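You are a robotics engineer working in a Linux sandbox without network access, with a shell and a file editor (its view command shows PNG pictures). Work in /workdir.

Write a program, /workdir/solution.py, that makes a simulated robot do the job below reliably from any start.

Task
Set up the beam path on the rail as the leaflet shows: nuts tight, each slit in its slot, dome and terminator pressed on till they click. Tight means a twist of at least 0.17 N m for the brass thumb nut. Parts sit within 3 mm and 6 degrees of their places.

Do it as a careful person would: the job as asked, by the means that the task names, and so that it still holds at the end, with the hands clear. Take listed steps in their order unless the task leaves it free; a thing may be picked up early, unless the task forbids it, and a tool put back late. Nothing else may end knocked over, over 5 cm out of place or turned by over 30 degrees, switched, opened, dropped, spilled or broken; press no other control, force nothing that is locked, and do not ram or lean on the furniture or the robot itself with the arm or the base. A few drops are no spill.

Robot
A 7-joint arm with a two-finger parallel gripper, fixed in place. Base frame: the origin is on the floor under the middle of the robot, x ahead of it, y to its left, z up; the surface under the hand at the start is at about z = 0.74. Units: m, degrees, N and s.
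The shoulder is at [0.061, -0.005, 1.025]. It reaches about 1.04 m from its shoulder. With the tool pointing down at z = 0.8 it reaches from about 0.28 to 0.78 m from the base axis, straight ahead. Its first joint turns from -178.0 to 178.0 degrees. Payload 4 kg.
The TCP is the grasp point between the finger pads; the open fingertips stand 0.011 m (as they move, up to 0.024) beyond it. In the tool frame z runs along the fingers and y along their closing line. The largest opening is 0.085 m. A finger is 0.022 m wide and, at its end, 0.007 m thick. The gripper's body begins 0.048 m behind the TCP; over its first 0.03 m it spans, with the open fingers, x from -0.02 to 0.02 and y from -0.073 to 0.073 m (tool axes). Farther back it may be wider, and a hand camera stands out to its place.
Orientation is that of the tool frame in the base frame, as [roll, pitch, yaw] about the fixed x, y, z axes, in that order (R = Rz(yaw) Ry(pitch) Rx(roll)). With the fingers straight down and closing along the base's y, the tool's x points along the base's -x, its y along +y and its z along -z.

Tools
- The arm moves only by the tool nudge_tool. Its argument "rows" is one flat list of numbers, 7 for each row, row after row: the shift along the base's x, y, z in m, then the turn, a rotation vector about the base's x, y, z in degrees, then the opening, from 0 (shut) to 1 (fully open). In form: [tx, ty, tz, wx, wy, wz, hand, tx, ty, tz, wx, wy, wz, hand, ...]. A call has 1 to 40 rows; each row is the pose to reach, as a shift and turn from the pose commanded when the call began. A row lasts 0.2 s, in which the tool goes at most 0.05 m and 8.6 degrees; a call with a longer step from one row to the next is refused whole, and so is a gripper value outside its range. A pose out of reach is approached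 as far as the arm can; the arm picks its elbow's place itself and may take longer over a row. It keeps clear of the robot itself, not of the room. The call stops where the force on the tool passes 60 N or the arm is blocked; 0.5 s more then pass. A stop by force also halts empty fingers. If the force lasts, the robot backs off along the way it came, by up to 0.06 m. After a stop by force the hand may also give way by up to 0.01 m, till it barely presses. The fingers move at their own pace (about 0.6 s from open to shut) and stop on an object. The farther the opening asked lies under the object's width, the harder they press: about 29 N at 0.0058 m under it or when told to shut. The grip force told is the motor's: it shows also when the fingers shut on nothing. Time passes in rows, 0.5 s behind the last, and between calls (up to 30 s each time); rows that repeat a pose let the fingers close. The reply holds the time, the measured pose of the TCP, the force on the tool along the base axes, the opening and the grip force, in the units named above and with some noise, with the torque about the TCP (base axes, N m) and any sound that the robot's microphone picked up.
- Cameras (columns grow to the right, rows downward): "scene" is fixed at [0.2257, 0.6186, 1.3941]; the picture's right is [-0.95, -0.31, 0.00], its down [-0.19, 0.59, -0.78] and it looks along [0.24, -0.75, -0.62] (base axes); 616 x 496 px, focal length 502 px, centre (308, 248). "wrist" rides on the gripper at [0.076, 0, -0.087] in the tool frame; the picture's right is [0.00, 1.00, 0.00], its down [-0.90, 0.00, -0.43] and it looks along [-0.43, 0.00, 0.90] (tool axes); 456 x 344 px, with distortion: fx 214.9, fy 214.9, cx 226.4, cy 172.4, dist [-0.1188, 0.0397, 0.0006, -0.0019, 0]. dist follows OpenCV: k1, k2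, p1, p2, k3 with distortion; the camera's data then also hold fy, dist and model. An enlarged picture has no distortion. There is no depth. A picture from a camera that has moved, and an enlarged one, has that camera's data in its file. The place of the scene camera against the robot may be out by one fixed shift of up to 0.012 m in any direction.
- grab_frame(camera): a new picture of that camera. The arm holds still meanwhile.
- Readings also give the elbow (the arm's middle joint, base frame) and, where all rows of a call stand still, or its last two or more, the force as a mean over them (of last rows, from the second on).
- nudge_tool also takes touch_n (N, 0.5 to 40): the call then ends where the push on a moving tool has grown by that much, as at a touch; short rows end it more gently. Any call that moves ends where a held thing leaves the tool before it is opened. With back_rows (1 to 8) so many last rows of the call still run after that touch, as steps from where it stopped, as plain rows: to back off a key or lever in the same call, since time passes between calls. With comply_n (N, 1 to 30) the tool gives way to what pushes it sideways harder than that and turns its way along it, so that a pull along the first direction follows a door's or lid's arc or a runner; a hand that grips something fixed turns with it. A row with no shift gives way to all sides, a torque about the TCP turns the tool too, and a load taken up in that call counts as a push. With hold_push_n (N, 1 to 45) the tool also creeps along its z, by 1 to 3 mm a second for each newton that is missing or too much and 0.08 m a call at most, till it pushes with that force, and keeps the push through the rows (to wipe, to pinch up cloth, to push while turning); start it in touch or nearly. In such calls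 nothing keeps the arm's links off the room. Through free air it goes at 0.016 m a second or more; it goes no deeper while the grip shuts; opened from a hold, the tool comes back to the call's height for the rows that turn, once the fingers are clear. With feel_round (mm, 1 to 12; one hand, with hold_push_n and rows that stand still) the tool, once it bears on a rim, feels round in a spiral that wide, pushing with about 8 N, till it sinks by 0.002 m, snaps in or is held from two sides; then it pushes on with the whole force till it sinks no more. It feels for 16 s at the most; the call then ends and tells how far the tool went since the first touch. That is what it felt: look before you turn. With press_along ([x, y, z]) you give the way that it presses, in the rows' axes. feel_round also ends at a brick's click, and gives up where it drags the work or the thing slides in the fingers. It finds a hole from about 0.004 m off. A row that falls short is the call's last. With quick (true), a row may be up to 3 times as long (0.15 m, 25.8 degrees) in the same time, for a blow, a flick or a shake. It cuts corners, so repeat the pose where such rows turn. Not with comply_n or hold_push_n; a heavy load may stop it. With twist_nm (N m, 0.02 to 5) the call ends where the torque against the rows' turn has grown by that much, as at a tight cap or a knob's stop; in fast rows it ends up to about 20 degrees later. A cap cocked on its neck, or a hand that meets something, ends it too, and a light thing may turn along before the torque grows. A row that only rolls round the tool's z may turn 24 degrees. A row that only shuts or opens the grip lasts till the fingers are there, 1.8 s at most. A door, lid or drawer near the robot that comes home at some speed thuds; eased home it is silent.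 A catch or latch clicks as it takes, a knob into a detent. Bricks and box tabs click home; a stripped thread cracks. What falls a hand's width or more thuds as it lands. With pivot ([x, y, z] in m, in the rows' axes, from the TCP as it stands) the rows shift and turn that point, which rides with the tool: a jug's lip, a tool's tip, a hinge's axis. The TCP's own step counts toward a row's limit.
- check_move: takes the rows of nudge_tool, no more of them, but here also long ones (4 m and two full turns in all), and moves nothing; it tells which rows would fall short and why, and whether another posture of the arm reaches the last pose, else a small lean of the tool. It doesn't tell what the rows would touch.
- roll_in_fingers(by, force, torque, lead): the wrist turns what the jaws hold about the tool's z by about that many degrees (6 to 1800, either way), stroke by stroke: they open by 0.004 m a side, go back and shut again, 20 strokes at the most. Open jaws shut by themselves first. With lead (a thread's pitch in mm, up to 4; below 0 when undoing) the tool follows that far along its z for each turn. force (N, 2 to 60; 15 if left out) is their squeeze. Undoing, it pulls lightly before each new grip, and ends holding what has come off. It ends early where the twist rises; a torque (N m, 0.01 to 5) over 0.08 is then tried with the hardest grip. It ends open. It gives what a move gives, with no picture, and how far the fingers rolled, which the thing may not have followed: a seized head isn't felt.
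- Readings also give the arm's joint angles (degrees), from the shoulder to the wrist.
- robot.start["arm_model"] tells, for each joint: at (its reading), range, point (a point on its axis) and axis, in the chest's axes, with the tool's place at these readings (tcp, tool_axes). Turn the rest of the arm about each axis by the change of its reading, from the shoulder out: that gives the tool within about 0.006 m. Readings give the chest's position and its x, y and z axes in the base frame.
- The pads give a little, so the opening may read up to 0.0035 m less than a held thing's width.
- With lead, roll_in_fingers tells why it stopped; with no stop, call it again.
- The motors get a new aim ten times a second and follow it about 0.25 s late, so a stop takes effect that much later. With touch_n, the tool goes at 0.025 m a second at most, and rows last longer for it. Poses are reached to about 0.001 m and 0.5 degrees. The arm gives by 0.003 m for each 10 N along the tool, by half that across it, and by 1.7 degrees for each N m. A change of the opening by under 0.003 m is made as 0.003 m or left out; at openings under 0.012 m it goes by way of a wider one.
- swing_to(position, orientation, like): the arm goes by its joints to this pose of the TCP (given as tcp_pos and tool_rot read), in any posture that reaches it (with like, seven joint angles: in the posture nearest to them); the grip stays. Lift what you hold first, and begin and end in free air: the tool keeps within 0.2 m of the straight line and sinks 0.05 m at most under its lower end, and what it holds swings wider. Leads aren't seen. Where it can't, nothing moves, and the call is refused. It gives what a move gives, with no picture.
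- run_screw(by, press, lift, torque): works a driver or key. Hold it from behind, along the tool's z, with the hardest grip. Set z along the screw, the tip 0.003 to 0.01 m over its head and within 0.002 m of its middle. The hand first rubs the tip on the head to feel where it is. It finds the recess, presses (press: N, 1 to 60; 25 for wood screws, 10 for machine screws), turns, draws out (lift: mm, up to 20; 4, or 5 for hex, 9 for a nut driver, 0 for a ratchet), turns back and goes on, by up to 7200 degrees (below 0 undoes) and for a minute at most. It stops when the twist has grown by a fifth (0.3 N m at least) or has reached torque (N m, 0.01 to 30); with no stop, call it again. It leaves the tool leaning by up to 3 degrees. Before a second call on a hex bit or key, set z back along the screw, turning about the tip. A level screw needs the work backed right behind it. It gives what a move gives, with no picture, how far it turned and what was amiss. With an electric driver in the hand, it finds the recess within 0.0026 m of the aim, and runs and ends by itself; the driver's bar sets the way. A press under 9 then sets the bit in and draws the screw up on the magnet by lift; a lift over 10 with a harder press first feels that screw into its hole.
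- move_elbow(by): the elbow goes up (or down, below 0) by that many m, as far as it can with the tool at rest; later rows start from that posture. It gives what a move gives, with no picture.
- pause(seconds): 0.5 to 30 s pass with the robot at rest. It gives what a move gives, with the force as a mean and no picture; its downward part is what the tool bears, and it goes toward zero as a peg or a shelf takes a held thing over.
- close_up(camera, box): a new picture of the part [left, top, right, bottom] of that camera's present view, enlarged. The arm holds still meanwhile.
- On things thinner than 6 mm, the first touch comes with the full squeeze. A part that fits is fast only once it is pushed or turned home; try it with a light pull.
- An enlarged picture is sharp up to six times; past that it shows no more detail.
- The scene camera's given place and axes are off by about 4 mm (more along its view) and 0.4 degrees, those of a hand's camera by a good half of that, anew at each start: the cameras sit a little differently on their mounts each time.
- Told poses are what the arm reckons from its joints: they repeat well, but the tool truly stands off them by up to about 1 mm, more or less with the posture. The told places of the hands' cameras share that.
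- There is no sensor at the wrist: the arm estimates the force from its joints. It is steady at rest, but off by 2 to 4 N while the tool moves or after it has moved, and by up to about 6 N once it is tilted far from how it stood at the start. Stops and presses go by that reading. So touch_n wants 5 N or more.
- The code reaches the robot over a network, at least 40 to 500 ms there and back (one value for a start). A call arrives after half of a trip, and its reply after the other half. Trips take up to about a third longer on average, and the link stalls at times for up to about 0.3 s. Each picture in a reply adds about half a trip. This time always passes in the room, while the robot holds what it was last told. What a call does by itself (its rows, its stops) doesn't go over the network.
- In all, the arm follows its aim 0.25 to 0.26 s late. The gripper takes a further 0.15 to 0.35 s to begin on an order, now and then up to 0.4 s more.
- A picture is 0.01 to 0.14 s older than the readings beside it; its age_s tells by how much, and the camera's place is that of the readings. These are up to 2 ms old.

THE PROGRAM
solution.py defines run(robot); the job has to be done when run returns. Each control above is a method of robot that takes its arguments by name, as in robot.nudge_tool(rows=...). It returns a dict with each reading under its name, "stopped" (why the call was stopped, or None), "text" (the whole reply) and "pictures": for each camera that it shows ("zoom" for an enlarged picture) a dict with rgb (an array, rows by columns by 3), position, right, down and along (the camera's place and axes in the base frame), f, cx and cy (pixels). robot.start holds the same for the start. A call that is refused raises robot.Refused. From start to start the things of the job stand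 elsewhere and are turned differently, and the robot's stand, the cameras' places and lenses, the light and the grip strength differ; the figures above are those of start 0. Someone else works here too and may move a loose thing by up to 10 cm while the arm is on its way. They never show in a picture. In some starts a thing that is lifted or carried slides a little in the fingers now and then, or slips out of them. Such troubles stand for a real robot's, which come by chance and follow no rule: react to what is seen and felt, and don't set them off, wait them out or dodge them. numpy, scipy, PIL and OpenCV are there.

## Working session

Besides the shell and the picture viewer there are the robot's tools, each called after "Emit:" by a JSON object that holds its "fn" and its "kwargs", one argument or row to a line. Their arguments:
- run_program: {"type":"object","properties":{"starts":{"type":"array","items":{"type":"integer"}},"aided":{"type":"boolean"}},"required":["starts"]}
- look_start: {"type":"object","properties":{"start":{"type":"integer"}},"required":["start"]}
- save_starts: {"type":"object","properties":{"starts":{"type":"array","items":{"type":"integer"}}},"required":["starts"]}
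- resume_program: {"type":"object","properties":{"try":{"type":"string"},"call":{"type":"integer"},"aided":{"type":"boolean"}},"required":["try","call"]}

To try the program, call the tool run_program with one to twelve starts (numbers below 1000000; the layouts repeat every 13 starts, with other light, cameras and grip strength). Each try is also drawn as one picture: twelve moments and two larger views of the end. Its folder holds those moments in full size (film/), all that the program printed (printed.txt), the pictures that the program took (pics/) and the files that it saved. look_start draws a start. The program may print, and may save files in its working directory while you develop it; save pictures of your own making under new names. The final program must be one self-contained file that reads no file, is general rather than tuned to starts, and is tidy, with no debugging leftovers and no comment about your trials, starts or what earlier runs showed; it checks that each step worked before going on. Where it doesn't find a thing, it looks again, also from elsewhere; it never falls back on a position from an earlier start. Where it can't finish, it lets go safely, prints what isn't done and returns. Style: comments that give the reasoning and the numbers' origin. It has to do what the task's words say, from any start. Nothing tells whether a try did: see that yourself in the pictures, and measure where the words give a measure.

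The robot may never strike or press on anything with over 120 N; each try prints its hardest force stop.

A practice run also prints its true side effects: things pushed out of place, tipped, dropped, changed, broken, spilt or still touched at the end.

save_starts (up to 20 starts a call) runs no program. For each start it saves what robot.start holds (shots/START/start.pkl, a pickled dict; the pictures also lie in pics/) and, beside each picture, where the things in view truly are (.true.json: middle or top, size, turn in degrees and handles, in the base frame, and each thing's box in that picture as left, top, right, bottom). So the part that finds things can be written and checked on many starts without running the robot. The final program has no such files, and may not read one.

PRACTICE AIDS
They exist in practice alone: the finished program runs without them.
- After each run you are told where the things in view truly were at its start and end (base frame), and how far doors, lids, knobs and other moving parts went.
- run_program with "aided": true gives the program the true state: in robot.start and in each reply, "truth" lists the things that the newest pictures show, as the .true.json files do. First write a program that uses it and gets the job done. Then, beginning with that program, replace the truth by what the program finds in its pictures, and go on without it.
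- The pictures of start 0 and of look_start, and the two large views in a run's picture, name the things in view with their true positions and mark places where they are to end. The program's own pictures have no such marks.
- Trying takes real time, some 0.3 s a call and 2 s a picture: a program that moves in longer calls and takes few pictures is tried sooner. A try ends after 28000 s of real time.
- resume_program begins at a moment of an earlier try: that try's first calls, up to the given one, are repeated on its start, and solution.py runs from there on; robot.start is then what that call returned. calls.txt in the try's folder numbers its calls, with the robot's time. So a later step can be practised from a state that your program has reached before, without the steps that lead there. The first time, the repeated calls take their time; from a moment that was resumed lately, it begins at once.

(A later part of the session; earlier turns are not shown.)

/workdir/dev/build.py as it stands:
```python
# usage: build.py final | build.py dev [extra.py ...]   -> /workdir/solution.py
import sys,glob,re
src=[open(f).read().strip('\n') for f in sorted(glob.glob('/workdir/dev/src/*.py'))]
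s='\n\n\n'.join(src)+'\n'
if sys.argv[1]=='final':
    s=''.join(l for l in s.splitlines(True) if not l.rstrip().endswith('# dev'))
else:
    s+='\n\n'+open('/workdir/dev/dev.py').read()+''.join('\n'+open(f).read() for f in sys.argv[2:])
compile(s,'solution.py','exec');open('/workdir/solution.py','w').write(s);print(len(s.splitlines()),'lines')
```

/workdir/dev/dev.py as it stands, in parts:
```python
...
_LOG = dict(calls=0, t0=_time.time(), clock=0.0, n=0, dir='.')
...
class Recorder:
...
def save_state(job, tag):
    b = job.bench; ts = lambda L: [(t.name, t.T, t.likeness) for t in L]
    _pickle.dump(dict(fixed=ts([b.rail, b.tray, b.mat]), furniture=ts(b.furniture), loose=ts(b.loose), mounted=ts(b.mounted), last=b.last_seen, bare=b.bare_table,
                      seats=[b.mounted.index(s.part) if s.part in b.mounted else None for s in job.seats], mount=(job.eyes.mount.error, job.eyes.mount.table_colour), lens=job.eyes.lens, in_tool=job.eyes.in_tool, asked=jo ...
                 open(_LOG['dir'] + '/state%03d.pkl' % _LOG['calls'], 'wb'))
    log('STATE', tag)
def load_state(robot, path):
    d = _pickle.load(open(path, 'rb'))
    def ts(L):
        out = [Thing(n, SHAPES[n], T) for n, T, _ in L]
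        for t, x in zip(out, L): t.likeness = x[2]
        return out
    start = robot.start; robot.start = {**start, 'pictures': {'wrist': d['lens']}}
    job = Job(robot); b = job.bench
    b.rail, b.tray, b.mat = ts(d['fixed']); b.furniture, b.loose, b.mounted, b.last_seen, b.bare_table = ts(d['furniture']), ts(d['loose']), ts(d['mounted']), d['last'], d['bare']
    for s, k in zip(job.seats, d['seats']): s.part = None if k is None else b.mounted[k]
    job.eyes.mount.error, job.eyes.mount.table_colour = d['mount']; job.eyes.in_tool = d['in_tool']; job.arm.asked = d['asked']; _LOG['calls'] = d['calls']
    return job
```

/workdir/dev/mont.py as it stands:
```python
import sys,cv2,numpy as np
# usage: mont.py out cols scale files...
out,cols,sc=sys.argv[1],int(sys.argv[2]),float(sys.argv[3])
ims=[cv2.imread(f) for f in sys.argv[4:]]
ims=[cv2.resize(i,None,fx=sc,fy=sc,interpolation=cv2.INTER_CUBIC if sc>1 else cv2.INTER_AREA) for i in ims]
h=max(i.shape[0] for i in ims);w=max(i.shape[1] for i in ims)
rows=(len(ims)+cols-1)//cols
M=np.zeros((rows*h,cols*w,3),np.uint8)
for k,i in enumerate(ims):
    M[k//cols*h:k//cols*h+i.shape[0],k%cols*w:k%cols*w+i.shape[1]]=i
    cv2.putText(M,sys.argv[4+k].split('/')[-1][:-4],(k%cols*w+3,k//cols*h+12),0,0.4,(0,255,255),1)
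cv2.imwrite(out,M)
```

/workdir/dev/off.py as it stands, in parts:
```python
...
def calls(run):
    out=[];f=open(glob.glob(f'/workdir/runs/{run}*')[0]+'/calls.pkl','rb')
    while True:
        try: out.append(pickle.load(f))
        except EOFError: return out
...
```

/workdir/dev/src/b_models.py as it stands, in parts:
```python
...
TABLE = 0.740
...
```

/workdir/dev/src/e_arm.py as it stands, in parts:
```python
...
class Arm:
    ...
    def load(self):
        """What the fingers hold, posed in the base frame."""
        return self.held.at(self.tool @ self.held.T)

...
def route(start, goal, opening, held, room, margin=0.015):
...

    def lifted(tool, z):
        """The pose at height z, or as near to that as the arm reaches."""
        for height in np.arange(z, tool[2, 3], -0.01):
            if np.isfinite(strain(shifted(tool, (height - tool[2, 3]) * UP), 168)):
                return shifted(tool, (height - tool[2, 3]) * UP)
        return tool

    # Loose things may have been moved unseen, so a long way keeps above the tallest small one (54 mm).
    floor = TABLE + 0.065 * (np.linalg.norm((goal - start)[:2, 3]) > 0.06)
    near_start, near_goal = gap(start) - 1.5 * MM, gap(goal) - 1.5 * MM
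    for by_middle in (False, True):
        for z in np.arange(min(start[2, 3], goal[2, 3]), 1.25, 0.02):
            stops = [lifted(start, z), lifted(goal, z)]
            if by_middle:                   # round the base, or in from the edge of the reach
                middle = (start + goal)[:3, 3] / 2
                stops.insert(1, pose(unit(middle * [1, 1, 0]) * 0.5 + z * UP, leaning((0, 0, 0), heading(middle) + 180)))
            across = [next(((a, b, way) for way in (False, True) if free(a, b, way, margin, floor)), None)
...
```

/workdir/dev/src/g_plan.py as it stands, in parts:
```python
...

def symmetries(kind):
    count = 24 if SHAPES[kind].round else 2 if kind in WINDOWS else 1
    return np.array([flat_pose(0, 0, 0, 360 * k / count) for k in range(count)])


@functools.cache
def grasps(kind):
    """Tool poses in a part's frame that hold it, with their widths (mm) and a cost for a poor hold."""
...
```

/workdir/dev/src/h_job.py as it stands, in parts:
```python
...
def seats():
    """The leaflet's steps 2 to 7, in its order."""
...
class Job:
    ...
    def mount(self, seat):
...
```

```bash
cd /workdir && python3 - <<'E'
p='dev/src/e_arm.py';s=open(p).read()
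s=s.replace('''    # Loose things may have been moved unseen, so a long way keeps above the tallest small one (54 mm).
    floor = TABLE + 0.065 *''','''    # Loose things may have been moved unseen, so a long way keeps above the tallest of them (78 mm).
    floor = TABLE + 0.085 *''')
open(p,'w').write(s)
p='dev/src/g_plan.py';s=open(p).read()
s=s.replace("def symmetries(kind):","@functools.cache\ndef symmetries(kind):")
open(p,'w').write(s)
p='dev/dev.py';s=open(p).read()
s=s.replace("    start = robot.start; robot.start = {**start, 'pictures': {'wrist': d['lens']}}\n","""    start = robot.start
    if 'tcp_pos' not in start:
        f = open(_os.path.dirname(path) + '/calls.pkl', 'rb'); R = []
        try:
            while True: R.append(_pickle.load(f)[2])
        except EOFError: pass
        R = [r for r in R if not isinstance(r, str)]; first = int(open(_os.path.dirname(path) + '/first.txt').read()) if _os.path.exists(_os.path.dirname(path) + '/first.txt') else 0
        start = [r for r in R[:d['calls'] - first + 1] if 'tcp_pos' in r][-1]
    open(_LOG['dir'] + '/first.txt', 'w').write(str(d['calls']))
    robot.start = {**start, 'pictures': {'wrist': d['lens']}}
""")
open(p,'w').write(s)
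E
cat > dev/x1.py <<'E'
def run(robot):
    job=load_state(Recorder(robot),'/workdir/runs/010_start0/state160.pkl')
    for seat in job.seats[4:6]:
        save_state(job,seat.kind);job.mount(seat)
    save_state(job,'end')
E
python3 dev/build.py dev dev/x1.py
```

```text
1941 lines
```

Emit:
{"fn": "resume_program", "kwargs": {
  "try": "010_start0",
  "call": 160
}}

```text
start 0: the program ran to its end; ended at 709 s after 37 calls; force stops 0; side effects: none; picture: runs/011_start0/film.png
truly, at the start (base frame, m): alignment rail middle [0.577, -0.126, 0.788], turned -94.0 degrees; silver slit holder middle [0.43, 0.26, 0.772], turned -90.0 degrees; sample stage middle [0.439, 0.157, 0.762], turned -90.0 degrees; teal slit holder middle [0.58, 0.26, 0.772], turned -90.0 degrees; strip detector middle [0.58, 0.156, 0.783], turned -90.0 degrees; brass scatter screen middle [0.523, 0.208, 0.774], turned -90.0 degrees; orange foil cassette middle [0.573, -0.379, 0.763], turned 19.0 degrees; red divergence slit middle [0.59, -0.487, 0.755], turned -125.0 degrees; yellow beam mask middle [0.502, -0.559, 0.771], turned -111.0 degrees; blue guard slit middle [0.651, -0.422, 0.763], turned -134.0 degrees; green receiving slit middle [0.549, -0.564, 0.771], turned -172.0 degrees; white beta filter middle [0.609, -0.435, 0.763], turned 134.0 degrees; purple attenuator middle [0.477, -0.49, 0.774], turned -90.0 degrees; orange foil cassette middle [0.477, -0.45, 0.774], turned -90.0 degrees; pink powder mount middle [0.441, -0.355, 0.751], turned -71.0 degrees; brass thumb nut middle [0.331, -0.424, 0.749], turned -72.0 degrees
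truly, at the end (base frame, m): alignment rail middle [0.577, -0.126, 0.788], turned -94.0 degrees; silver slit holder middle [0.586, -0.024, 0.784], turned -94.0 degrees; sample stage middle [0.589, -0.121, 0.774], turned -94.0 degrees; teal slit holder middle [0.574, -0.217, 0.784], turned -94.0 degrees; strip detector middle [0.568, -0.309, 0.795], turned -94.0 degrees; brass scatter screen middle [0.523, 0.208, 0.774], turned -90.0 degrees; orange foil cassette middle [0.573, -0.379, 0.763], turned 19.0 degrees; red divergence slit middle [0.59, -0.487, 0.755], turned -125.0 degrees; yellow beam mask middle [0.502, -0.559, 0.771], turned -111.0 degrees; green receiving slit middle [0.549, -0.564, 0.771], turned -172.0 degrees; white beta filter middle [0.609, -0.435, 0.763], turned 134.0 degrees; purple attenuator middle [0.477, -0.49, 0.774], turned -90.0 degrees; orange foil cassette middle [0.477, -0.45, 0.774], turned -90.0 degrees; pink powder mount middle [0.441, -0.355, 0.751], turned -71.0 degrees; brass thumb nut middle [0.331, -0.424, 0.749], turned -72.0 degrees; brass thumb nut middle [0.424, -0.569, 0.755], turned -153.0 degrees
```

```bash
cd /workdir && cut -c1-900 runs/011_start0/log.txt | sed 's/chest position.*chest axes: [^;]*;//'; python3 dev/mont.py pics/m.png 4 1 runs/011_start0/o*.jpg
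```

```text
[160 209s] STATE nut
[160 210s] take nut cost 2.29 lean in part 0 lean 1 tip [0. 0. 4.] 36.8 34.8 0
[162 215s]   elbow 0.0592 [-53.9  55.9  21.2  58.7 -18.   68.3 -76.7]
[163 216s] confirm nut was 0.696 now 0.703 moved [-0.2  0.7 -0. ] 0.725
[165 219s]   at grasp: touched False [ 0.1  0.3 -0.8] 0.335 joints [-53.2  60.   21.2  61.1 -18.8  62.3 -76.8] force [ 0.8 -0.2  1. ]
[166 221s]   width 25 of 24.8 force [ 0.5 -0.5  0.8]
[170 235s]   held nut 0.649 first 0.649 change in tool [-1.   0.8  1.4] [ 0.189 -0.724  0.006]
[170 235s] rail support 0.74 moved [-0.  -2.9  0.1] 0.0768
[172 238s]   held nut 0.667 first 0.667 change in tool [-0.4  0.1  0.4] [0.096 0.035 0.016]
[172 238s] rail support 0.903 moved [ 0.4 -0.4 -0. ] 0.118
[173 239s]   lined up [-0.   0.8 11.5] joints [-19.7  42.8 -26.2  97.7  24.6  44.2  22.9] force [-0.4 -0.6  1.6]
[174 243s]   touched True off seat [-1.   0.3  7. ] force [0.5 0.2 2.5] stopped in row 9: the force on the tool changed by as much as was asked; the commanded pose now lies on the row's line, as far along as the tool got
[175 338s]   roll clock: 380.4 ; tcp_pos: [0.5431, -0.0208, 0.8021] ; tool_rot: [179.9, 0.9, 150.4] ; force: [1.0, 0.3, 1.0] ; mean force: [0.95, 0.23, 0.89] ; moment: [-0.03, 0.22, -0.11] ; grip_width: 0.0374 ; grasp_force: 0.1 ; joint angles: [28.5, 49.0, 51.2, 99.8, -46.5, 53.8, -167.7] ; elbow: [0.3461, 0.147, 1.297] ;  fingers rolled: 970.0 ; strokes: 6
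[176 435s]   roll clock: 452.4 ; tcp_pos: [0.5432, -0.0205, 0.8006] ; tool_rot: [-179.3, 1.1, 150.5] ; force: [-0.6, 1.1, -0.1] ; mean force: [-0.67, 1.09, -0.04] ; moment: [-0.19, -0.13, -0.11] ; grip_width: 0.0374 ; grasp_force: 0.2 ; joint angles: [30.4, 50.6, 54.1, 99.6, -48.2, 55.2, -166.8] ; elbow: [0.347, 0.1588, 1.2879] ;  fingers rolled: 900.0 ; strokes: 6
[177 489s]   roll clock: 491.0 ; tcp_pos: [0.5427, -0.0201, 0.8006] ; tool_rot: [-179.7, -1.1, -88.8] ; force: [0.4, 0.0, 0.9] ; mean force: [0.54, -0.09, 1.01] ; moment: [0.02, -0.03, 0.01] ; grip_width: 0.0371 ; grasp_force: 0.1 ; joint angles: [13.8, 41.9, 24.4, 98.8, -21.9, 43.7, -67.8] ; elbow: [0.3359, 0.062, 1.3358] ;  fingers rolled: 296.0 ; strokes: 4 ; stopped: the twist at the wrist rose to the torque asked for
[179 491s] rail support 0.817 moved [-0.7  1.5  0. ] 0.0533
[179 491s]   check nut 0.692 off seat [-0.5  0.3  0.5] 0.741
[179 491s] STATE nut
[179 492s] take nut cost 2.29 lean in part 0 lean 1 tip [0. 0. 4.] 36.8 34.8 0
[181 496s]   elbow 0.0169 [-48.6  47.   19.5  78.1 -16.2  58.5 -50.1]
[182 497s] confirm nut was 0.68 now 0.679 moved [-0.4  0.4 -0.1] 0.97
[184 500s]   at grasp: touched False [ 0.1 -0.  -0.9] 0.376 joints [-48.2  51.2  18.9  81.4 -17.4  50.5 -49.4] force [ 0.4 -0.1  2.2]
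[185 501s]   width 25 of 24.8 force [ 0.2 -0.1  1.4]
[188 512s]   held nut 0.563 first 0.563 change in tool [-1.1  0.7  1.5] [ 0.043 -0.397  0.005]
[188 512s] rail support 0.776 moved [-0.5  0.2 -0. ] 0.0402
[190 515s]   held nut 0.648 first 0.648 change in tool [-0.1 -0.   0.8] [0.042 0.515 0.007]
[190 515s] rail support 0.918 moved [ 0.3 -0.  -0.1] 0.0356
[191 516s]   lined up [ 0.  -0.1 11.2] joints [-11.3  40.6   4.6  95.8  -4.5  43.7 -46. ] force [0.6 0.8 1.9]
[192 520s]   touched True off seat [-0.3  0.4  6.8] force [-0.8  0.5  2.6] stopped in row 9: the force on the tool changed by as much as was asked; the commanded pose now lies on the row's line, as far along as the tool got
[193 607s]   roll clock: 583.7 ; tcp_pos: [0.5368, -0.1172, 0.8021] ; tool_rot: [-179.6, -0.1, 135.4] ; force: [-0.3, 0.2, -0.7] ; mean force: [-0.26, 0.12, -0.73] ; moment: [-0.12, -0.02, -0.08] ; grip_width: 0.0378 ; grasp_force: 0.0 ; joint angles: [17.8, 51.5, 54.0, 97.0, -47.9, 57.9, -171.0] ; elbow: [0.3791, 0.094, 1.283] ;  fingers rolled: 880.0 ; strokes: 6
[194 700s]   roll clock: 655.1 ; tcp_pos: [0.5368, -0.1177, 0.7999] ; tool_rot: [179.7, -0.5, 144.9] ; force: [0.3, 0.8, 1.5] ; mean force: [0.31, 0.83, 1.32] ; moment: [-0.06, -0.03, -0.04] ; grip_width: 0.0378 ; grasp_force: 0.1 ; joint angles: [16.8, 51.5, 53.2, 96.9, -48.2, 57.9, -161.0] ; elbow: [0.3803, 0.0891, 1.283] ;  fingers rolled: 890.0 ; strokes: 6
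[195 772s]   roll clock: 707.3 ; tcp_pos: [0.5364, -0.1174, 0.7999] ; tool_rot: [179.9, 0.6, -30.6] ; force: [0.4, 0.8, -0.1] ; mean force: [0.32, 0.82, -0.08] ; moment: [-0.03, 0.0, -0.04] ; grip_width: 0.0374 ; grasp_force: 0.0 ; joint angles: [-9.8, 41.6, 6.8, 95.6, -6.6, 43.8, -11.0] ; elbow: [0.3348, -0.0532, 1.339] ;  fingers rolled: 410.0 ; strokes: 5 ; stopped: the twist at the wrist rose to the torque asked for
[197 775s] rail support 0.87 moved [-0.  -0.4 -0.1] 0.0491
[197 775s]   check nut 0.661 off seat [-0.4  0.3  0.7] 0.277
[197 775s] STATE end
```

View /workdir/pics/m.png

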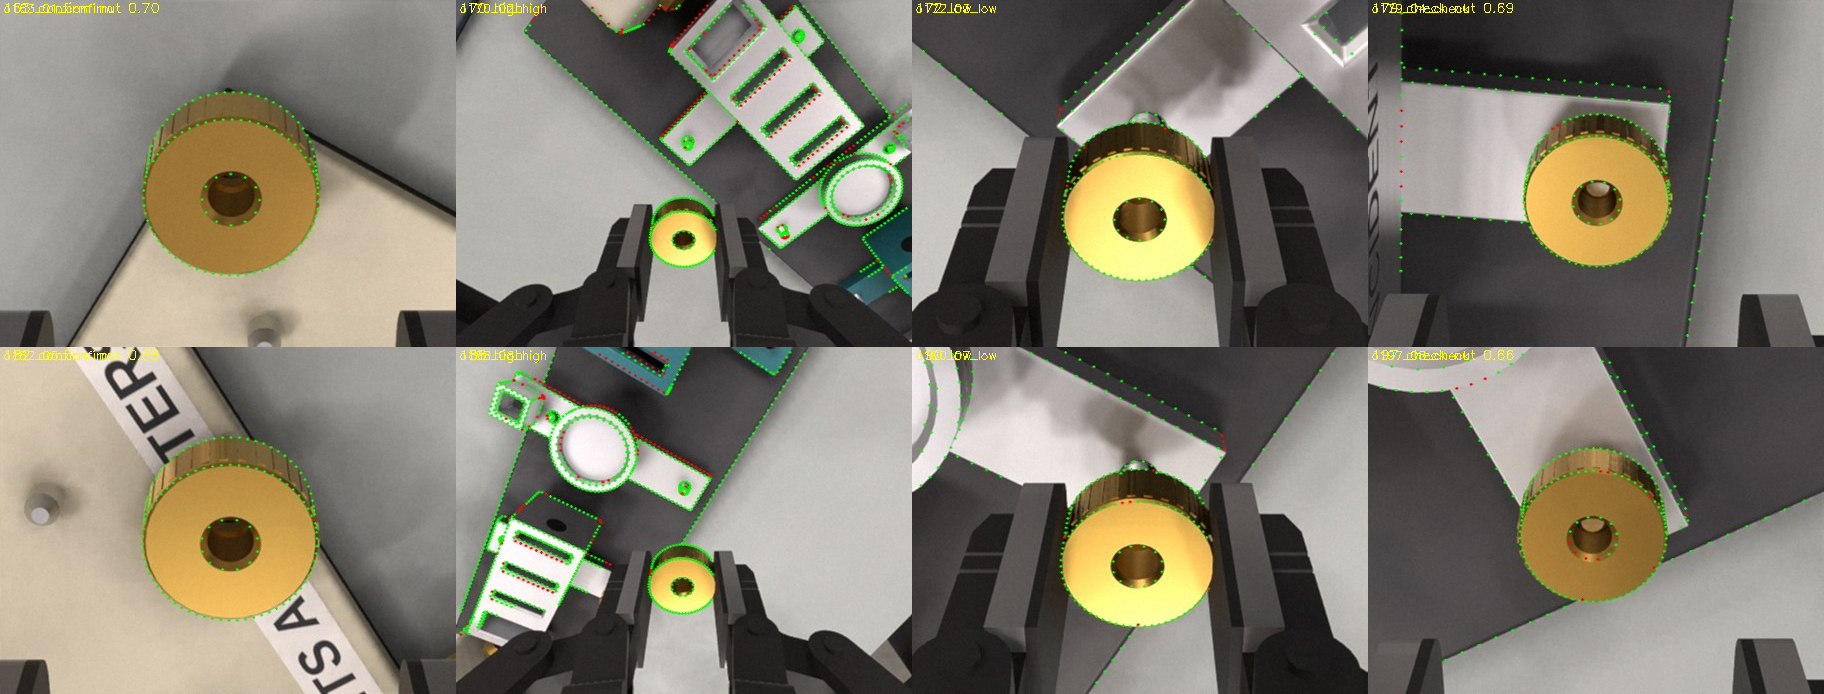

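```bash
cd /workdir; wc -l dev/src/*.py; cat dev/src/a_geom.py dev/src/b_models.py
```

```text
  287 dev/src/a_geom.py
  130 dev/src/b_models.py
  279 dev/src/c_view.py
  301 dev/src/d_find.py
  245 dev/src/e_arm.py
  258 dev/src/f_world.py
  173 dev/src/g_plan.py
  192 dev/src/h_job.py
 1865 total
import copy
import functools
import itertools
import math

import cv2
import numpy as np
from scipy import linalg, ndimage
from scipy.spatial import ConvexHull
from scipy.spatial.transform import Rotation

MM = 0.001
UP = np.array([0.0, 0.0, 1.0])


# ------------------------------------------------------------------ poses (4 x 4, metres)

def unit(v):
    return v / (np.linalg.norm(v, axis=-1, keepdims=True) + 1e-12)


def turn(axis, degrees):
    return Rotation.from_rotvec(np.radians(degrees) * unit(np.asarray(axis, float))).as_matrix()


def pose(position=(0, 0, 0), rotation=None):
    T = np.eye(4)
    T[:3, 3] = position
    if rotation is not None:
        T[:3, :3] = rotation
    return T


def flat_pose(x, y, z, yaw=0.0):
    return pose((x, y, z), turn(UP, yaw))


def inverse(T):
    return pose(-T[:3, :3].T @ T[:3, 3], T[:3, :3].T)


def apply(T, points):
    return np.asarray(points) @ T[:3, :3].T + T[:3, 3]


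def shifted(T, by):
    return pose(T[:3, 3] + by, T[:3, :3])


def backed(tool, by):
    """A tool pose drawn back along its fingers."""
    return shifted(tool, -by * tool[:3, 2])


def from_twist(t):
    return pose(t[:3], Rotation.from_rotvec(t[3:]).as_matrix())


def to_twist(T):
    return np.r_[T[:3, 3], Rotation.from_matrix(T[:3, :3]).as_rotvec()]


def apart(A, B):
    """Distance (m) and angle (degrees) between two poses."""
    twist = to_twist(inverse(A) @ B)
    return np.linalg.norm(twist[:3]), np.degrees(np.linalg.norm(twist[3:]))


def angle_between(a, b):
    return np.degrees(np.arccos(np.clip(np.sum(unit(a) * unit(b), -1), -1, 1)))


def rotation_between(a, b):
    """The shortest rotation that takes direction a to direction b."""
    axis = np.cross(a, b)
    if np.linalg.norm(axis) < 1e-9:
        axis = np.cross(a, [0.6, 0.8, 0.01])
    return turn(axis, angle_between(a, b))


def heading(v):
    return np.degrees(np.arctan2(v[..., 1], v[..., 0]))


def wrapped(degrees):
    return (degrees + 180.0) % 360.0 - 180.0


# ------------------------------------------------------------------ solid models (drawn in mm)

def block(x0, x1, y0, y1, z0, z1, radius=0.0):
    """Corners of a box whose edges may be rounded."""
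    points = []
    for sign in itertools.product((-1, 1), repeat=3):
        corner = np.where(np.array(sign) < 0, (x0, y0, z0), (x1, y1, z1)) - radius * np.array(sign)
        ways = list(itertools.product((0, 1), repeat=3))[1:] if radius else [(1, 1, 1)]
        points += [corner + radius * unit(np.multiply(way, sign) * 1.0) for way in ways]
    return np.array(points)


def circle(radius, z, x=0.0, y=0.0, sides=24):
    a = np.arange(sides) * 2 * np.pi / sides
    return np.c_[x + radius * np.cos(a), y + radius * np.sin(a), np.full(sides, float(z))]


def turned(profile, x=0.0, y=0.0, sides=24):
    """Corners of an upright lathe-turned solid; profile lists (radius, height)."""
    return np.vstack([circle(r, z, x, y, sides) for r, z in profile])


def oblong(x, y, half_x, half_y, z):
    return np.array([[x + i * half_x, y + j * half_y, z] for i, j in ((-1, -1), (1, -1), (1, 1), (-1, 1))])


def mouth(rim, throat):
    """Lines of a chamfered opening in a top face: its rim, and the throat under the chamfer."""
    return [(rim, UP, 0.0), (throat, None, rim[0, 2] - throat[0, 2])]


class Shape:
    """A rigid thing made of convex solids (colour, corners) with lines and patches drawn on them.

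    It keeps what the fits need: face planes for hiding, samples along all edges with the
    normals of the two faces that meet there, and coloured samples of the surface.
    A line is (corners, normal of its face or None for a chamfer's throat, depth under the surface);
    a patch is (colour, corners, normal of its face); a hollow is the corners of a slot or bore.
    """

    def __init__(self, solids, lines=(), spacing=1.5, patches=(), hollows=(), round_about_z=False):
        self.round = round_about_z
        self.spacing = spacing * MM
        self.hollows = [np.unique(ConvexHull(np.multiply(c, MM)).equations.round(7), axis=0) for c in hollows]
        hulls, edges, skin = [], [], []
        for colour, corners in solids:
            corners = np.asarray(corners, float) * MM
            hull = ConvexHull(corners)
            hulls.append(np.unique(hull.equations.round(7), axis=0))
            for face, others in enumerate(hull.neighbors):
                for k, other in enumerate(others):
                    n1, n2 = hull.equations[face, :3], hull.equations[other, :3]
                    if other > face and n1 @ n2 < 0.9999:
                        a, b = corners[np.delete(hull.simplices[face], k)]
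                        edges.append((a, b, n1, n2, n1 @ n2 < 0.85, 0.0))
            skin += [(p, n, colour) for p, n in self._surface(corners, hull)]
        for corners, normal, depth in list(lines) + [(c, n, 0.0) for _, c, n in patches]:
            corners = np.asarray(corners, float) * MM
            for a, b in zip(corners, np.roll(corners, -1, 0)):
                n = unit(unit(np.cross(UP, b - a)) + UP) if normal is None else np.asarray(normal, float)
                edges.append((a, b, n, n, True, depth * MM))
        rows = []
        for a, b, n1, n2, crease, depth in edges:
            length = np.linalg.norm(b - a)
            count = max(1, round(length / self.spacing))
            for s in (np.arange(count) + 0.5) / count:
                rows.append(np.r_[a + s * (b - a), (b - a) / length, n1, n2, crease, depth, length / count / MM])
        rows = np.array(rows)
        self.points, self.tangents, self.n1, self.n2 = (rows[:, i:i + 3] for i in (0, 3, 6, 9))
        self.crease, self.depth, self.length = rows[:, 12] > 0, rows[:, 13], rows[:, 14]
        self._set_solids([(colour, np.asarray(c, float) * MM) for colour, c in solids], hulls)
        points, normals = np.array([s[0] for s in skin]), np.array([s[1] for s in skin])
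        outer = self.distance(points + 0.3 * MM * normals) > 0
        self.skin, self.skin_normals = points[outer], normals[outer]
        self.skin_colours = np.array([s[2] for s in skin], object)[outer]
        for colour, corners, normal in patches:
            slab = ConvexHull(np.vstack([np.add(corners, np.multiply(normal, d)) for d in (-0.5, 0.5)]) * MM).equations
            self.skin_colours[(self.skin @ slab[:, :3].T + slab[:, 3]).max(1) < 0] = colour

    def _set_solids(self, solids, hulls):
        self.solids, self.hulls, self.planes = solids, hulls, np.vstack(hulls)
        self.first_plane = np.cumsum([0] + [len(h) for h in hulls[:-1]])
        self.boxes = np.array([(c.min(0), c.max(0)) for _, c in solids])
        self.corners = np.vstack([c for _, c in solids])
        self.low, self.high = self.corners.min(0), self.corners.max(0)
        self.centre = (self.low + self.high) / 2
        self.radius = np.linalg.norm(self.corners - self.centre, axis=1).max()

    @staticmethod
    def joined(parts):
        """One shape made of several (shape, pose) pairs."""
        whole = copy.copy(parts[0][0])
        whole.__dict__.pop("probes", None)
        for name in ("points", "skin"):
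            setattr(whole, name, np.vstack([apply(T, getattr(s, name)) for s, T in parts]))
        for name in ("tangents", "n1", "n2", "skin_normals"):
            setattr(whole, name, np.vstack([getattr(s, name) @ T[:3, :3].T for s, T in parts]))
        for name in ("crease", "depth", "length", "skin_colours"):
            setattr(whole, name, np.concatenate([getattr(s, name) for s, _ in parts]))
        whole.hollows = [planes @ inverse(T) for s, T in parts for planes in s.hollows]
        whole._set_solids([(colour, apply(T, c)) for s, T in parts for colour, c in s.solids],
                          [planes @ inverse(T) for s, T in parts for planes in s.hulls])
        return whole

    def probes(self):
        """Points for clearance checks: the corners, and edge and surface samples thinned to a grid."""
        points = np.vstack([self.points, self.skin])
        _, kept = np.unique(np.round(points / max(self.spacing, 3 * MM)), axis=0, return_index=True)
        return np.vstack([self.corners, points[kept]])

    def gap(self, points, most):
        """The least distance of any of the points from the solids, if that is under most."""
        reach = max(most, 0)
        points = points[((points > self.low - reach) & (points < self.high + reach)).all(1)]
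        for (low, high), planes in zip(self.boxes, self.hulls) if len(points) else ():
            near = points[((points > low - reach) & (points < high + reach)).all(1)]
            if len(near):
                most = min(most, (near @ planes[:, :3].T + planes[:, 3]).max(1).min())
        return most

    def _surface(self, corners, hull):
        """Evenly spread (point, normal) pairs on a hull, from a low-discrepancy sequence."""
        a, b, c = (corners[hull.simplices[:, i]] for i in range(3))
        area = np.cumsum(np.linalg.norm(np.cross(b - a, c - a), axis=1) / 2)
        count = int(np.clip(area[-1] / (2 * self.spacing) ** 2, 8, 400))
        k = np.arange(count) + 0.5
        face = np.searchsorted(area, k / count * area[-1])
        u, v = np.sqrt(k * 0.7548777 % 1)[:, None], (k * 0.5698403 % 1)[:, None]
        return zip(a[face] * (1 - u) + b[face] * u * (1 - v) + c[face] * u * v, hull.equations[face, :3])

    def distance(self, points):
        """Signed distance to the nearest face plane: exact over faces, a little short at corners."""
        return np.maximum.reduceat(points @ self.planes[:, :3].T + self.planes[:, 3], self.first_plane, 1).min(1)

    def depth_in(self, points):
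        """How deep points lie in the material (below 0: outside), with the hollows taken out."""
        depth = -self.distance(points)
        inside = depth > 0
        for planes in self.hollows if inside.any() else ():
            depth[inside] = np.minimum(depth[inside], (points[inside] @ planes[:, :3].T + planes[:, 3]).max(1))
        return depth

    def hides(self, points, eye, slack=0.2 * MM):
        """Which sight lines from the points to the eye (both in this frame) pass through a solid."""
        ray = eye - points
        to_centre = self.centre - points
        along = np.clip(np.sum(to_centre * ray, 1) / np.sum(ray * ray, 1), 0, 1)
        near = np.linalg.norm(to_centre - along[:, None] * ray, axis=1) < self.radius - min(slack, 0)
        hidden = np.zeros(len(points), bool)
        if near.any():
            outside = points[near] @ self.planes[:, :3].T + self.planes[:, 3] + slack
            rate = ray[near] @ self.planes[:, :3].T
            t = -outside / np.where(np.abs(rate) < 1e-12, 1e-12, rate)
            enter = np.maximum.reduceat(np.where(rate <= -1e-12, t, 0), self.first_plane, 1)
            leave = np.minimum.reduceat(np.where(rate > -1e-12, t, 1), self.first_plane, 1)
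            hidden[near] = (np.maximum(enter, 0) < np.minimum(leave, 1)).any(1)
        return hidden

    def visible_edges(self, eye):
        """Indices of the edge samples that show from the eye, and which of them lie on an outline."""
        ray = unit(eye - self.points)
        f1, f2 = np.sum(ray * self.n1, 1), np.sum(ray * self.n2, 1)
        outline = f1 * f2 < 0
        index = np.flatnonzero(outline | (self.crease & (np.minimum(f1, f2) > 0.12)))
        index = index[~self.hides(self.points[index] + self.depth[index, None] * UP, eye)]
        return index, outline[index]


class Thing:
    """A shape at a pose."""

    def __init__(self, name, shape, T):
        self.name, self.shape, self.T = name, shape, T
        self.likeness, self.views = 0.0, []         # how well pictures bore the pose out, and which ones

    @property
    def centre(self):
        return apply(self.T, self.shape.centre)

    def at(self, T):
        return Thing(self.name, self.shape, T)

    def local(self, points):
        return (np.asarray(points) - self.T[:3, 3]) @ self.T[:3, :3]

    def distance(self, points):
        return self.shape.distance(self.local(points))

    def hides(self, points, eye, slack=0.2 * MM):
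        return self.shape.hides(self.local(points), self.local(eye), slack)


def hidden_by(things, points, eye, slack=-0.3 * MM):
    hidden = np.zeros(len(points), bool)
    for thing in things:
        hidden |= thing.hides(points, eye, slack)
    return hidden


# ------------------------------------------------------------------ the hand

def fingertip(opening):
    """How far (mm) the tips stand beyond the TCP: they swing on 57.5 mm links, 11 mm when open."""
    return 11.0 + math.sqrt(57.5 ** 2 - (opening / 2 - 5.5) ** 2) - 44.0


@functools.cache
def hand_shape(opening):
    """The gripper, its camera and the wrist in the tool frame, at an opening in whole mm."""
    h, tip = opening / 2, fingertip(opening)
    links = [  # half width, outline (y, z): pad, its backing, knuckle, inner link, outer link
        (11.0, [(h, tip), (h + 7, tip), (h + 7, tip - 38), (h, tip - 38)]),
        (9.0, [(h + 7, tip - 9), (h + 14, tip - 12), (h + 14, tip - 40), (h + 7, tip - 40)]),
        (13.5, [(h + 1, tip - 37), (h + 14, tip - 34), (h + 31, tip - 45), (h + 30, tip - 56), (h + 2, tip - 49)]),
        (19.5, [(h + 2, tip - 42), (h + 9, tip - 38), (h + 14, tip - 46), (19, -80), (8, -76)]),
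        (19.5, [(h + 19, tip - 50), (h + 27, tip - 45), (h + 32, tip - 51), (60 + h / 4, -86), (56, -96), (28, -88)])]
    solids = [[(x, side * y, z) for x in (-half, half) for y, z in outline]
              for side in (1, -1) for half, outline in links]
    solids += [turned([(36, -62), (44, -80), (44, -140)], sides=12) * [0.88, 1, 1],     # body
               block(62, 96, -15, 15, -125, -91), block(-58, -36, -22, 22, -135, -83),  # camera, plug
               block(30, 75, -47, 47, -185, -146), turned([(41, -140), (48, -350)], sides=12)]
    return Shape([("dark", corners) for corners in solids], spacing=12)


def hand_at(tool, opening):
    return Thing("hand", hand_shape(int(round(opening))), tool)


# ------------------------------------------------------------------ the job's parts
# All sizes are in mm, measured by fitting these models to close pictures from several sides.
# On the rail and its carriers x runs from the tube to the detector, and y from the studs to the pins.

TABLE = 0.740
STUD_Y, PIN_Y, FOOT = -58.4, 31.1, 8.0
STATIONS = {"silver": -103.1, "stage": -5.8, "teal": 91.6, "detector": 181.6}
SLOTS = (-33.6, -8.5, 15.0, 38.7)           # of the silver holder; the teal one is its mirror image
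SOCKET_Y, LAMP_X, RAIL_HEIGHT = 48.1, -192.8, 19.5
WINDOWS = {"orange": 14.0, "red": 0.6, "yellow": 8.0, "blue": 1.0, "green": 6.0, "white": 12.0, "purple": 10.0}


def slit_shape(colour):
    """A steel plate with a dark window, under a coloured cap. The orange cassettes are thicker."""
    plate, cap = (7.95, 8.0) if colour == "orange" else (2.0, 4.5)
    half = WINDOWS[colour] / 2
    window = [[(side * plate, y, 16 + z) for y, z in ((-10, -half), (10, -half), (10, half), (-10, half))] for side in (1, -1)]
    return Shape([(colour, block(-cap, cap, -15, 15, 32.1, 46, 1.3)), ("grey", block(-plate, plate, -14.8, 14.8, 0.2, 32.1))],
                 patches=[("dark" if half > 1 else "grey", w, (side, 0, 0)) for w, side in zip(window, (1, -1))])


def carrier_shape(colour, solids, lines, hollows, foot_end=40.0):
    holes = [(circle(3.7, FOOT, 0, y, 12), UP, 0.0) for y in (STUD_Y, PIN_Y)]
    return Shape([(colour, block(-13, 13, -70, foot_end, 0, FOOT))] + solids, holes + lines, 3.0, hollows=hollows)


def holder_shape(colour, mirror):
    lines, hollows = [], []
    for k, x in enumerate(np.multiply(SLOTS, mirror)):
        half = 3.7 if k else 9.8
        lines += mouth(oblong(x, 0, half, 16.9, 48), oblong(x, 0, half - 1.2, 15.7, 46.8))
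        hollows.append(block(x - half, x + half, -16.9, 16.9, FOOT, 52))
    return carrier_shape(colour, [(colour, block(-48, 48, -22, 22, FOOT, 48))], lines, hollows)


def stage_shape():
    solids = [("bright", turned([(23.7, 19.5), (23.7, 29)], sides=32)), ("bright", turned([(9, FOOT), (9, 19.5)], sides=8)),
              ("bright", block(-8.8, 8.8, SOCKET_Y - 8.8, SOCKET_Y + 8.8, FOOT, 27))]
    lines = (mouth(circle(20.1, 29, sides=32), circle(18.6, 27.5, sides=32))
             + mouth(oblong(0, SOCKET_Y, 6.9, 6.9, 27), oblong(0, SOCKET_Y, 5.9, 5.9, 26)))
    hollows = [turned([(20.1, 22), (20.1, 33)]), block(-6.9, 6.9, SOCKET_Y - 6.9, SOCKET_Y + 6.9, FOOT, 31)]
    return carrier_shape("bright", solids, lines, hollows, foot_end=57.5)


def detector_shape():
    solids = [("grey", block(-20.5, 20, -23, 23, FOOT, 62, 3)), ("grey", block(20, 25.8, -20, 20, 16, 58)),
              ("grey", turned([(7.9, 62), (7.9, 70)]))]
    return carrier_shape("bright", solids, mouth(circle(5.4, 70), circle(4.4, 69)), [turned([(5.4, 60), (5.4, 74)])])


def rail_shape():
    """Its origin lies in the top face, under the beam."""
    solids = [("dark", block(-217.5, 217.5, -80, 44.5, -16, 0)), ("cream", block(-216.2, -169.8, -30, 30, -4, 70, 5)),
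              ("brass", turned([(11, 0), (11, 3), (7, 8)], sides=12)[:, ::-1] + [-170, 0, 35]),
              ("dark", turned([(8.4, 70), (8.4, 76.5), (7, 78)], LAMP_X, 0, 16)),
              ("grey", turned([(4, 78), (4, 83), (1.5, 86)], LAMP_X, 0, 12))]
    for x in STATIONS.values():
        solids += [("grey", turned([(2.7, 0), (2.7, 16), (2, 16.6)], x, STUD_Y, 12)),
                   ("grey", turned([(2.9, 0), (2.9, 7.7), (1.5, 10.2)], x, PIN_Y, 12))]
    return Shape(solids, spacing=4.0)


def tray_shape():
    """The cream tray: two racks, four pegs for the nuts and a ring for the terminator."""
    solids = [("cream", block(-109.8, 109.8, -99.4, 99.4, 0, 8)), ("grey", turned([(8, 8), (8, 15.8)], -30.3, -55.2, 16))]
    solids += [("grey", turned([(2.3, 8), (2.3, 16.7)], -76.2, y, 10)) for y in (-74.3, -24.6, 25.1, 74.8)]
    lines, hollows = [(circle(4.8, 15.8, -30.3, -55.2, 12), UP, 0.0)], [turned([(4.8, 8), (4.8, 20)], -30.3, -55.2, 12)]
    for x in (26.6, 82.6):
        solids.append(("grey", block(x - 20.9, x + 20.9, -76, 76, 8, 24.5)))
        for y, half in ((59.7, 2.6), (19.9, 8.7), (-19.9, 2.6), (-59.7, 2.6)):
            lines.append((oblong(x, y, 15.7, half, 24.5), UP, 0.0))
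            hollows.append(block(x - 15.7, x + 15.7, y - half, y + half, 10, 28))
    return Shape(solids, lines, 3.0, hollows=hollows)


SHAPES = {colour: slit_shape(colour) for colour in WINDOWS}
SHAPES.update(
    silver=holder_shape("bright", 1), teal=holder_shape("teal", -1), stage=stage_shape(), detector=detector_shape(),
    rail=rail_shape(), tray=tray_shape(),
    screen=Shape([("dark", block(-5, 5, -5, 5, 0, 50, 0.8)), ("brass", block(-1.4, 1.4, -62, -5, 33, 49))], spacing=2.0),
    nut=Shape([("brass", turned([(12.4, 5.1), (12.4, 15)], sides=32)), ("brass", turned([(7.3, 0), (7.3, 5.1)]))],
              patches=[("bore", circle(4.2, 15, sides=12), UP), ("bore", circle(4.2, 0, sides=12), -UP)],
              hollows=[turned([(3.5, -3), (3.5, 18)], sides=12)], round_about_z=True),
    powder=Shape([("grey", turned([(17.5, 0), (17.5, 14)], sides=36))], patches=[("pink", circle(11.6, 14), UP)],
                 round_about_z=True),
    dome=Shape([("amber", turned([(12.4, 0), (12.4, 15.3), (11, 20.9), (6.3, 23.6), (0.5, 24.4)], sides=32))],
               [(circle(9, 0), -UP, 0.0)], hollows=[turned([(9, -3), (9, 20)])], round_about_z=True),
    terminator=Shape([("dark", turned([(7, 6.7), (7.6, 7.3), (7.6, 24), (5.8, 25.8)])),
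                      ("brass", turned([(3.2, 0), (3.9, 0.7), (3.9, 6.7)], sides=16))], spacing=1.2, round_about_z=True))

# Things to keep clear of. The cart stands in the bench's notch and the basket at its far end; both
# are drawn in the frame of the cream tray, which is fixed to the bench.
SHAPES.update(
    leaflet=Shape([("white", [(x + d, y, z) for d in (0, 2) for y in (-210.6, 210.6) for x, z in ((0, 0), (148, 265))])], spacing=8),
    mat=Shape([("navy", block(-148.8, 148.8, -90.3, 90.3, 0, 8)), ("grey", block(49, 65, -20, -4, 8, 24))], spacing=6,
              patches=[("bright", oblong(-141, 0, 6, 50, 8), UP)], hollows=[block(50, 64, -19, -5, 8, 28)]),
    easel=Shape([("white", [(x, y, z) for y in (-222, 222) for x, z in ((-12, 0), (143, 280), (175, 280), (260, 0))])], spacing=8),
    cart=Shape([("grey", turned([(14, -30), (14, 160)], 150, -91, 12)), ("grey", block(150, 600, -560, -91, -30, 125))], spacing=8),
    basket=Shape([("white", block(257, 553, 587, 819, 0, 95))], spacing=8))
```

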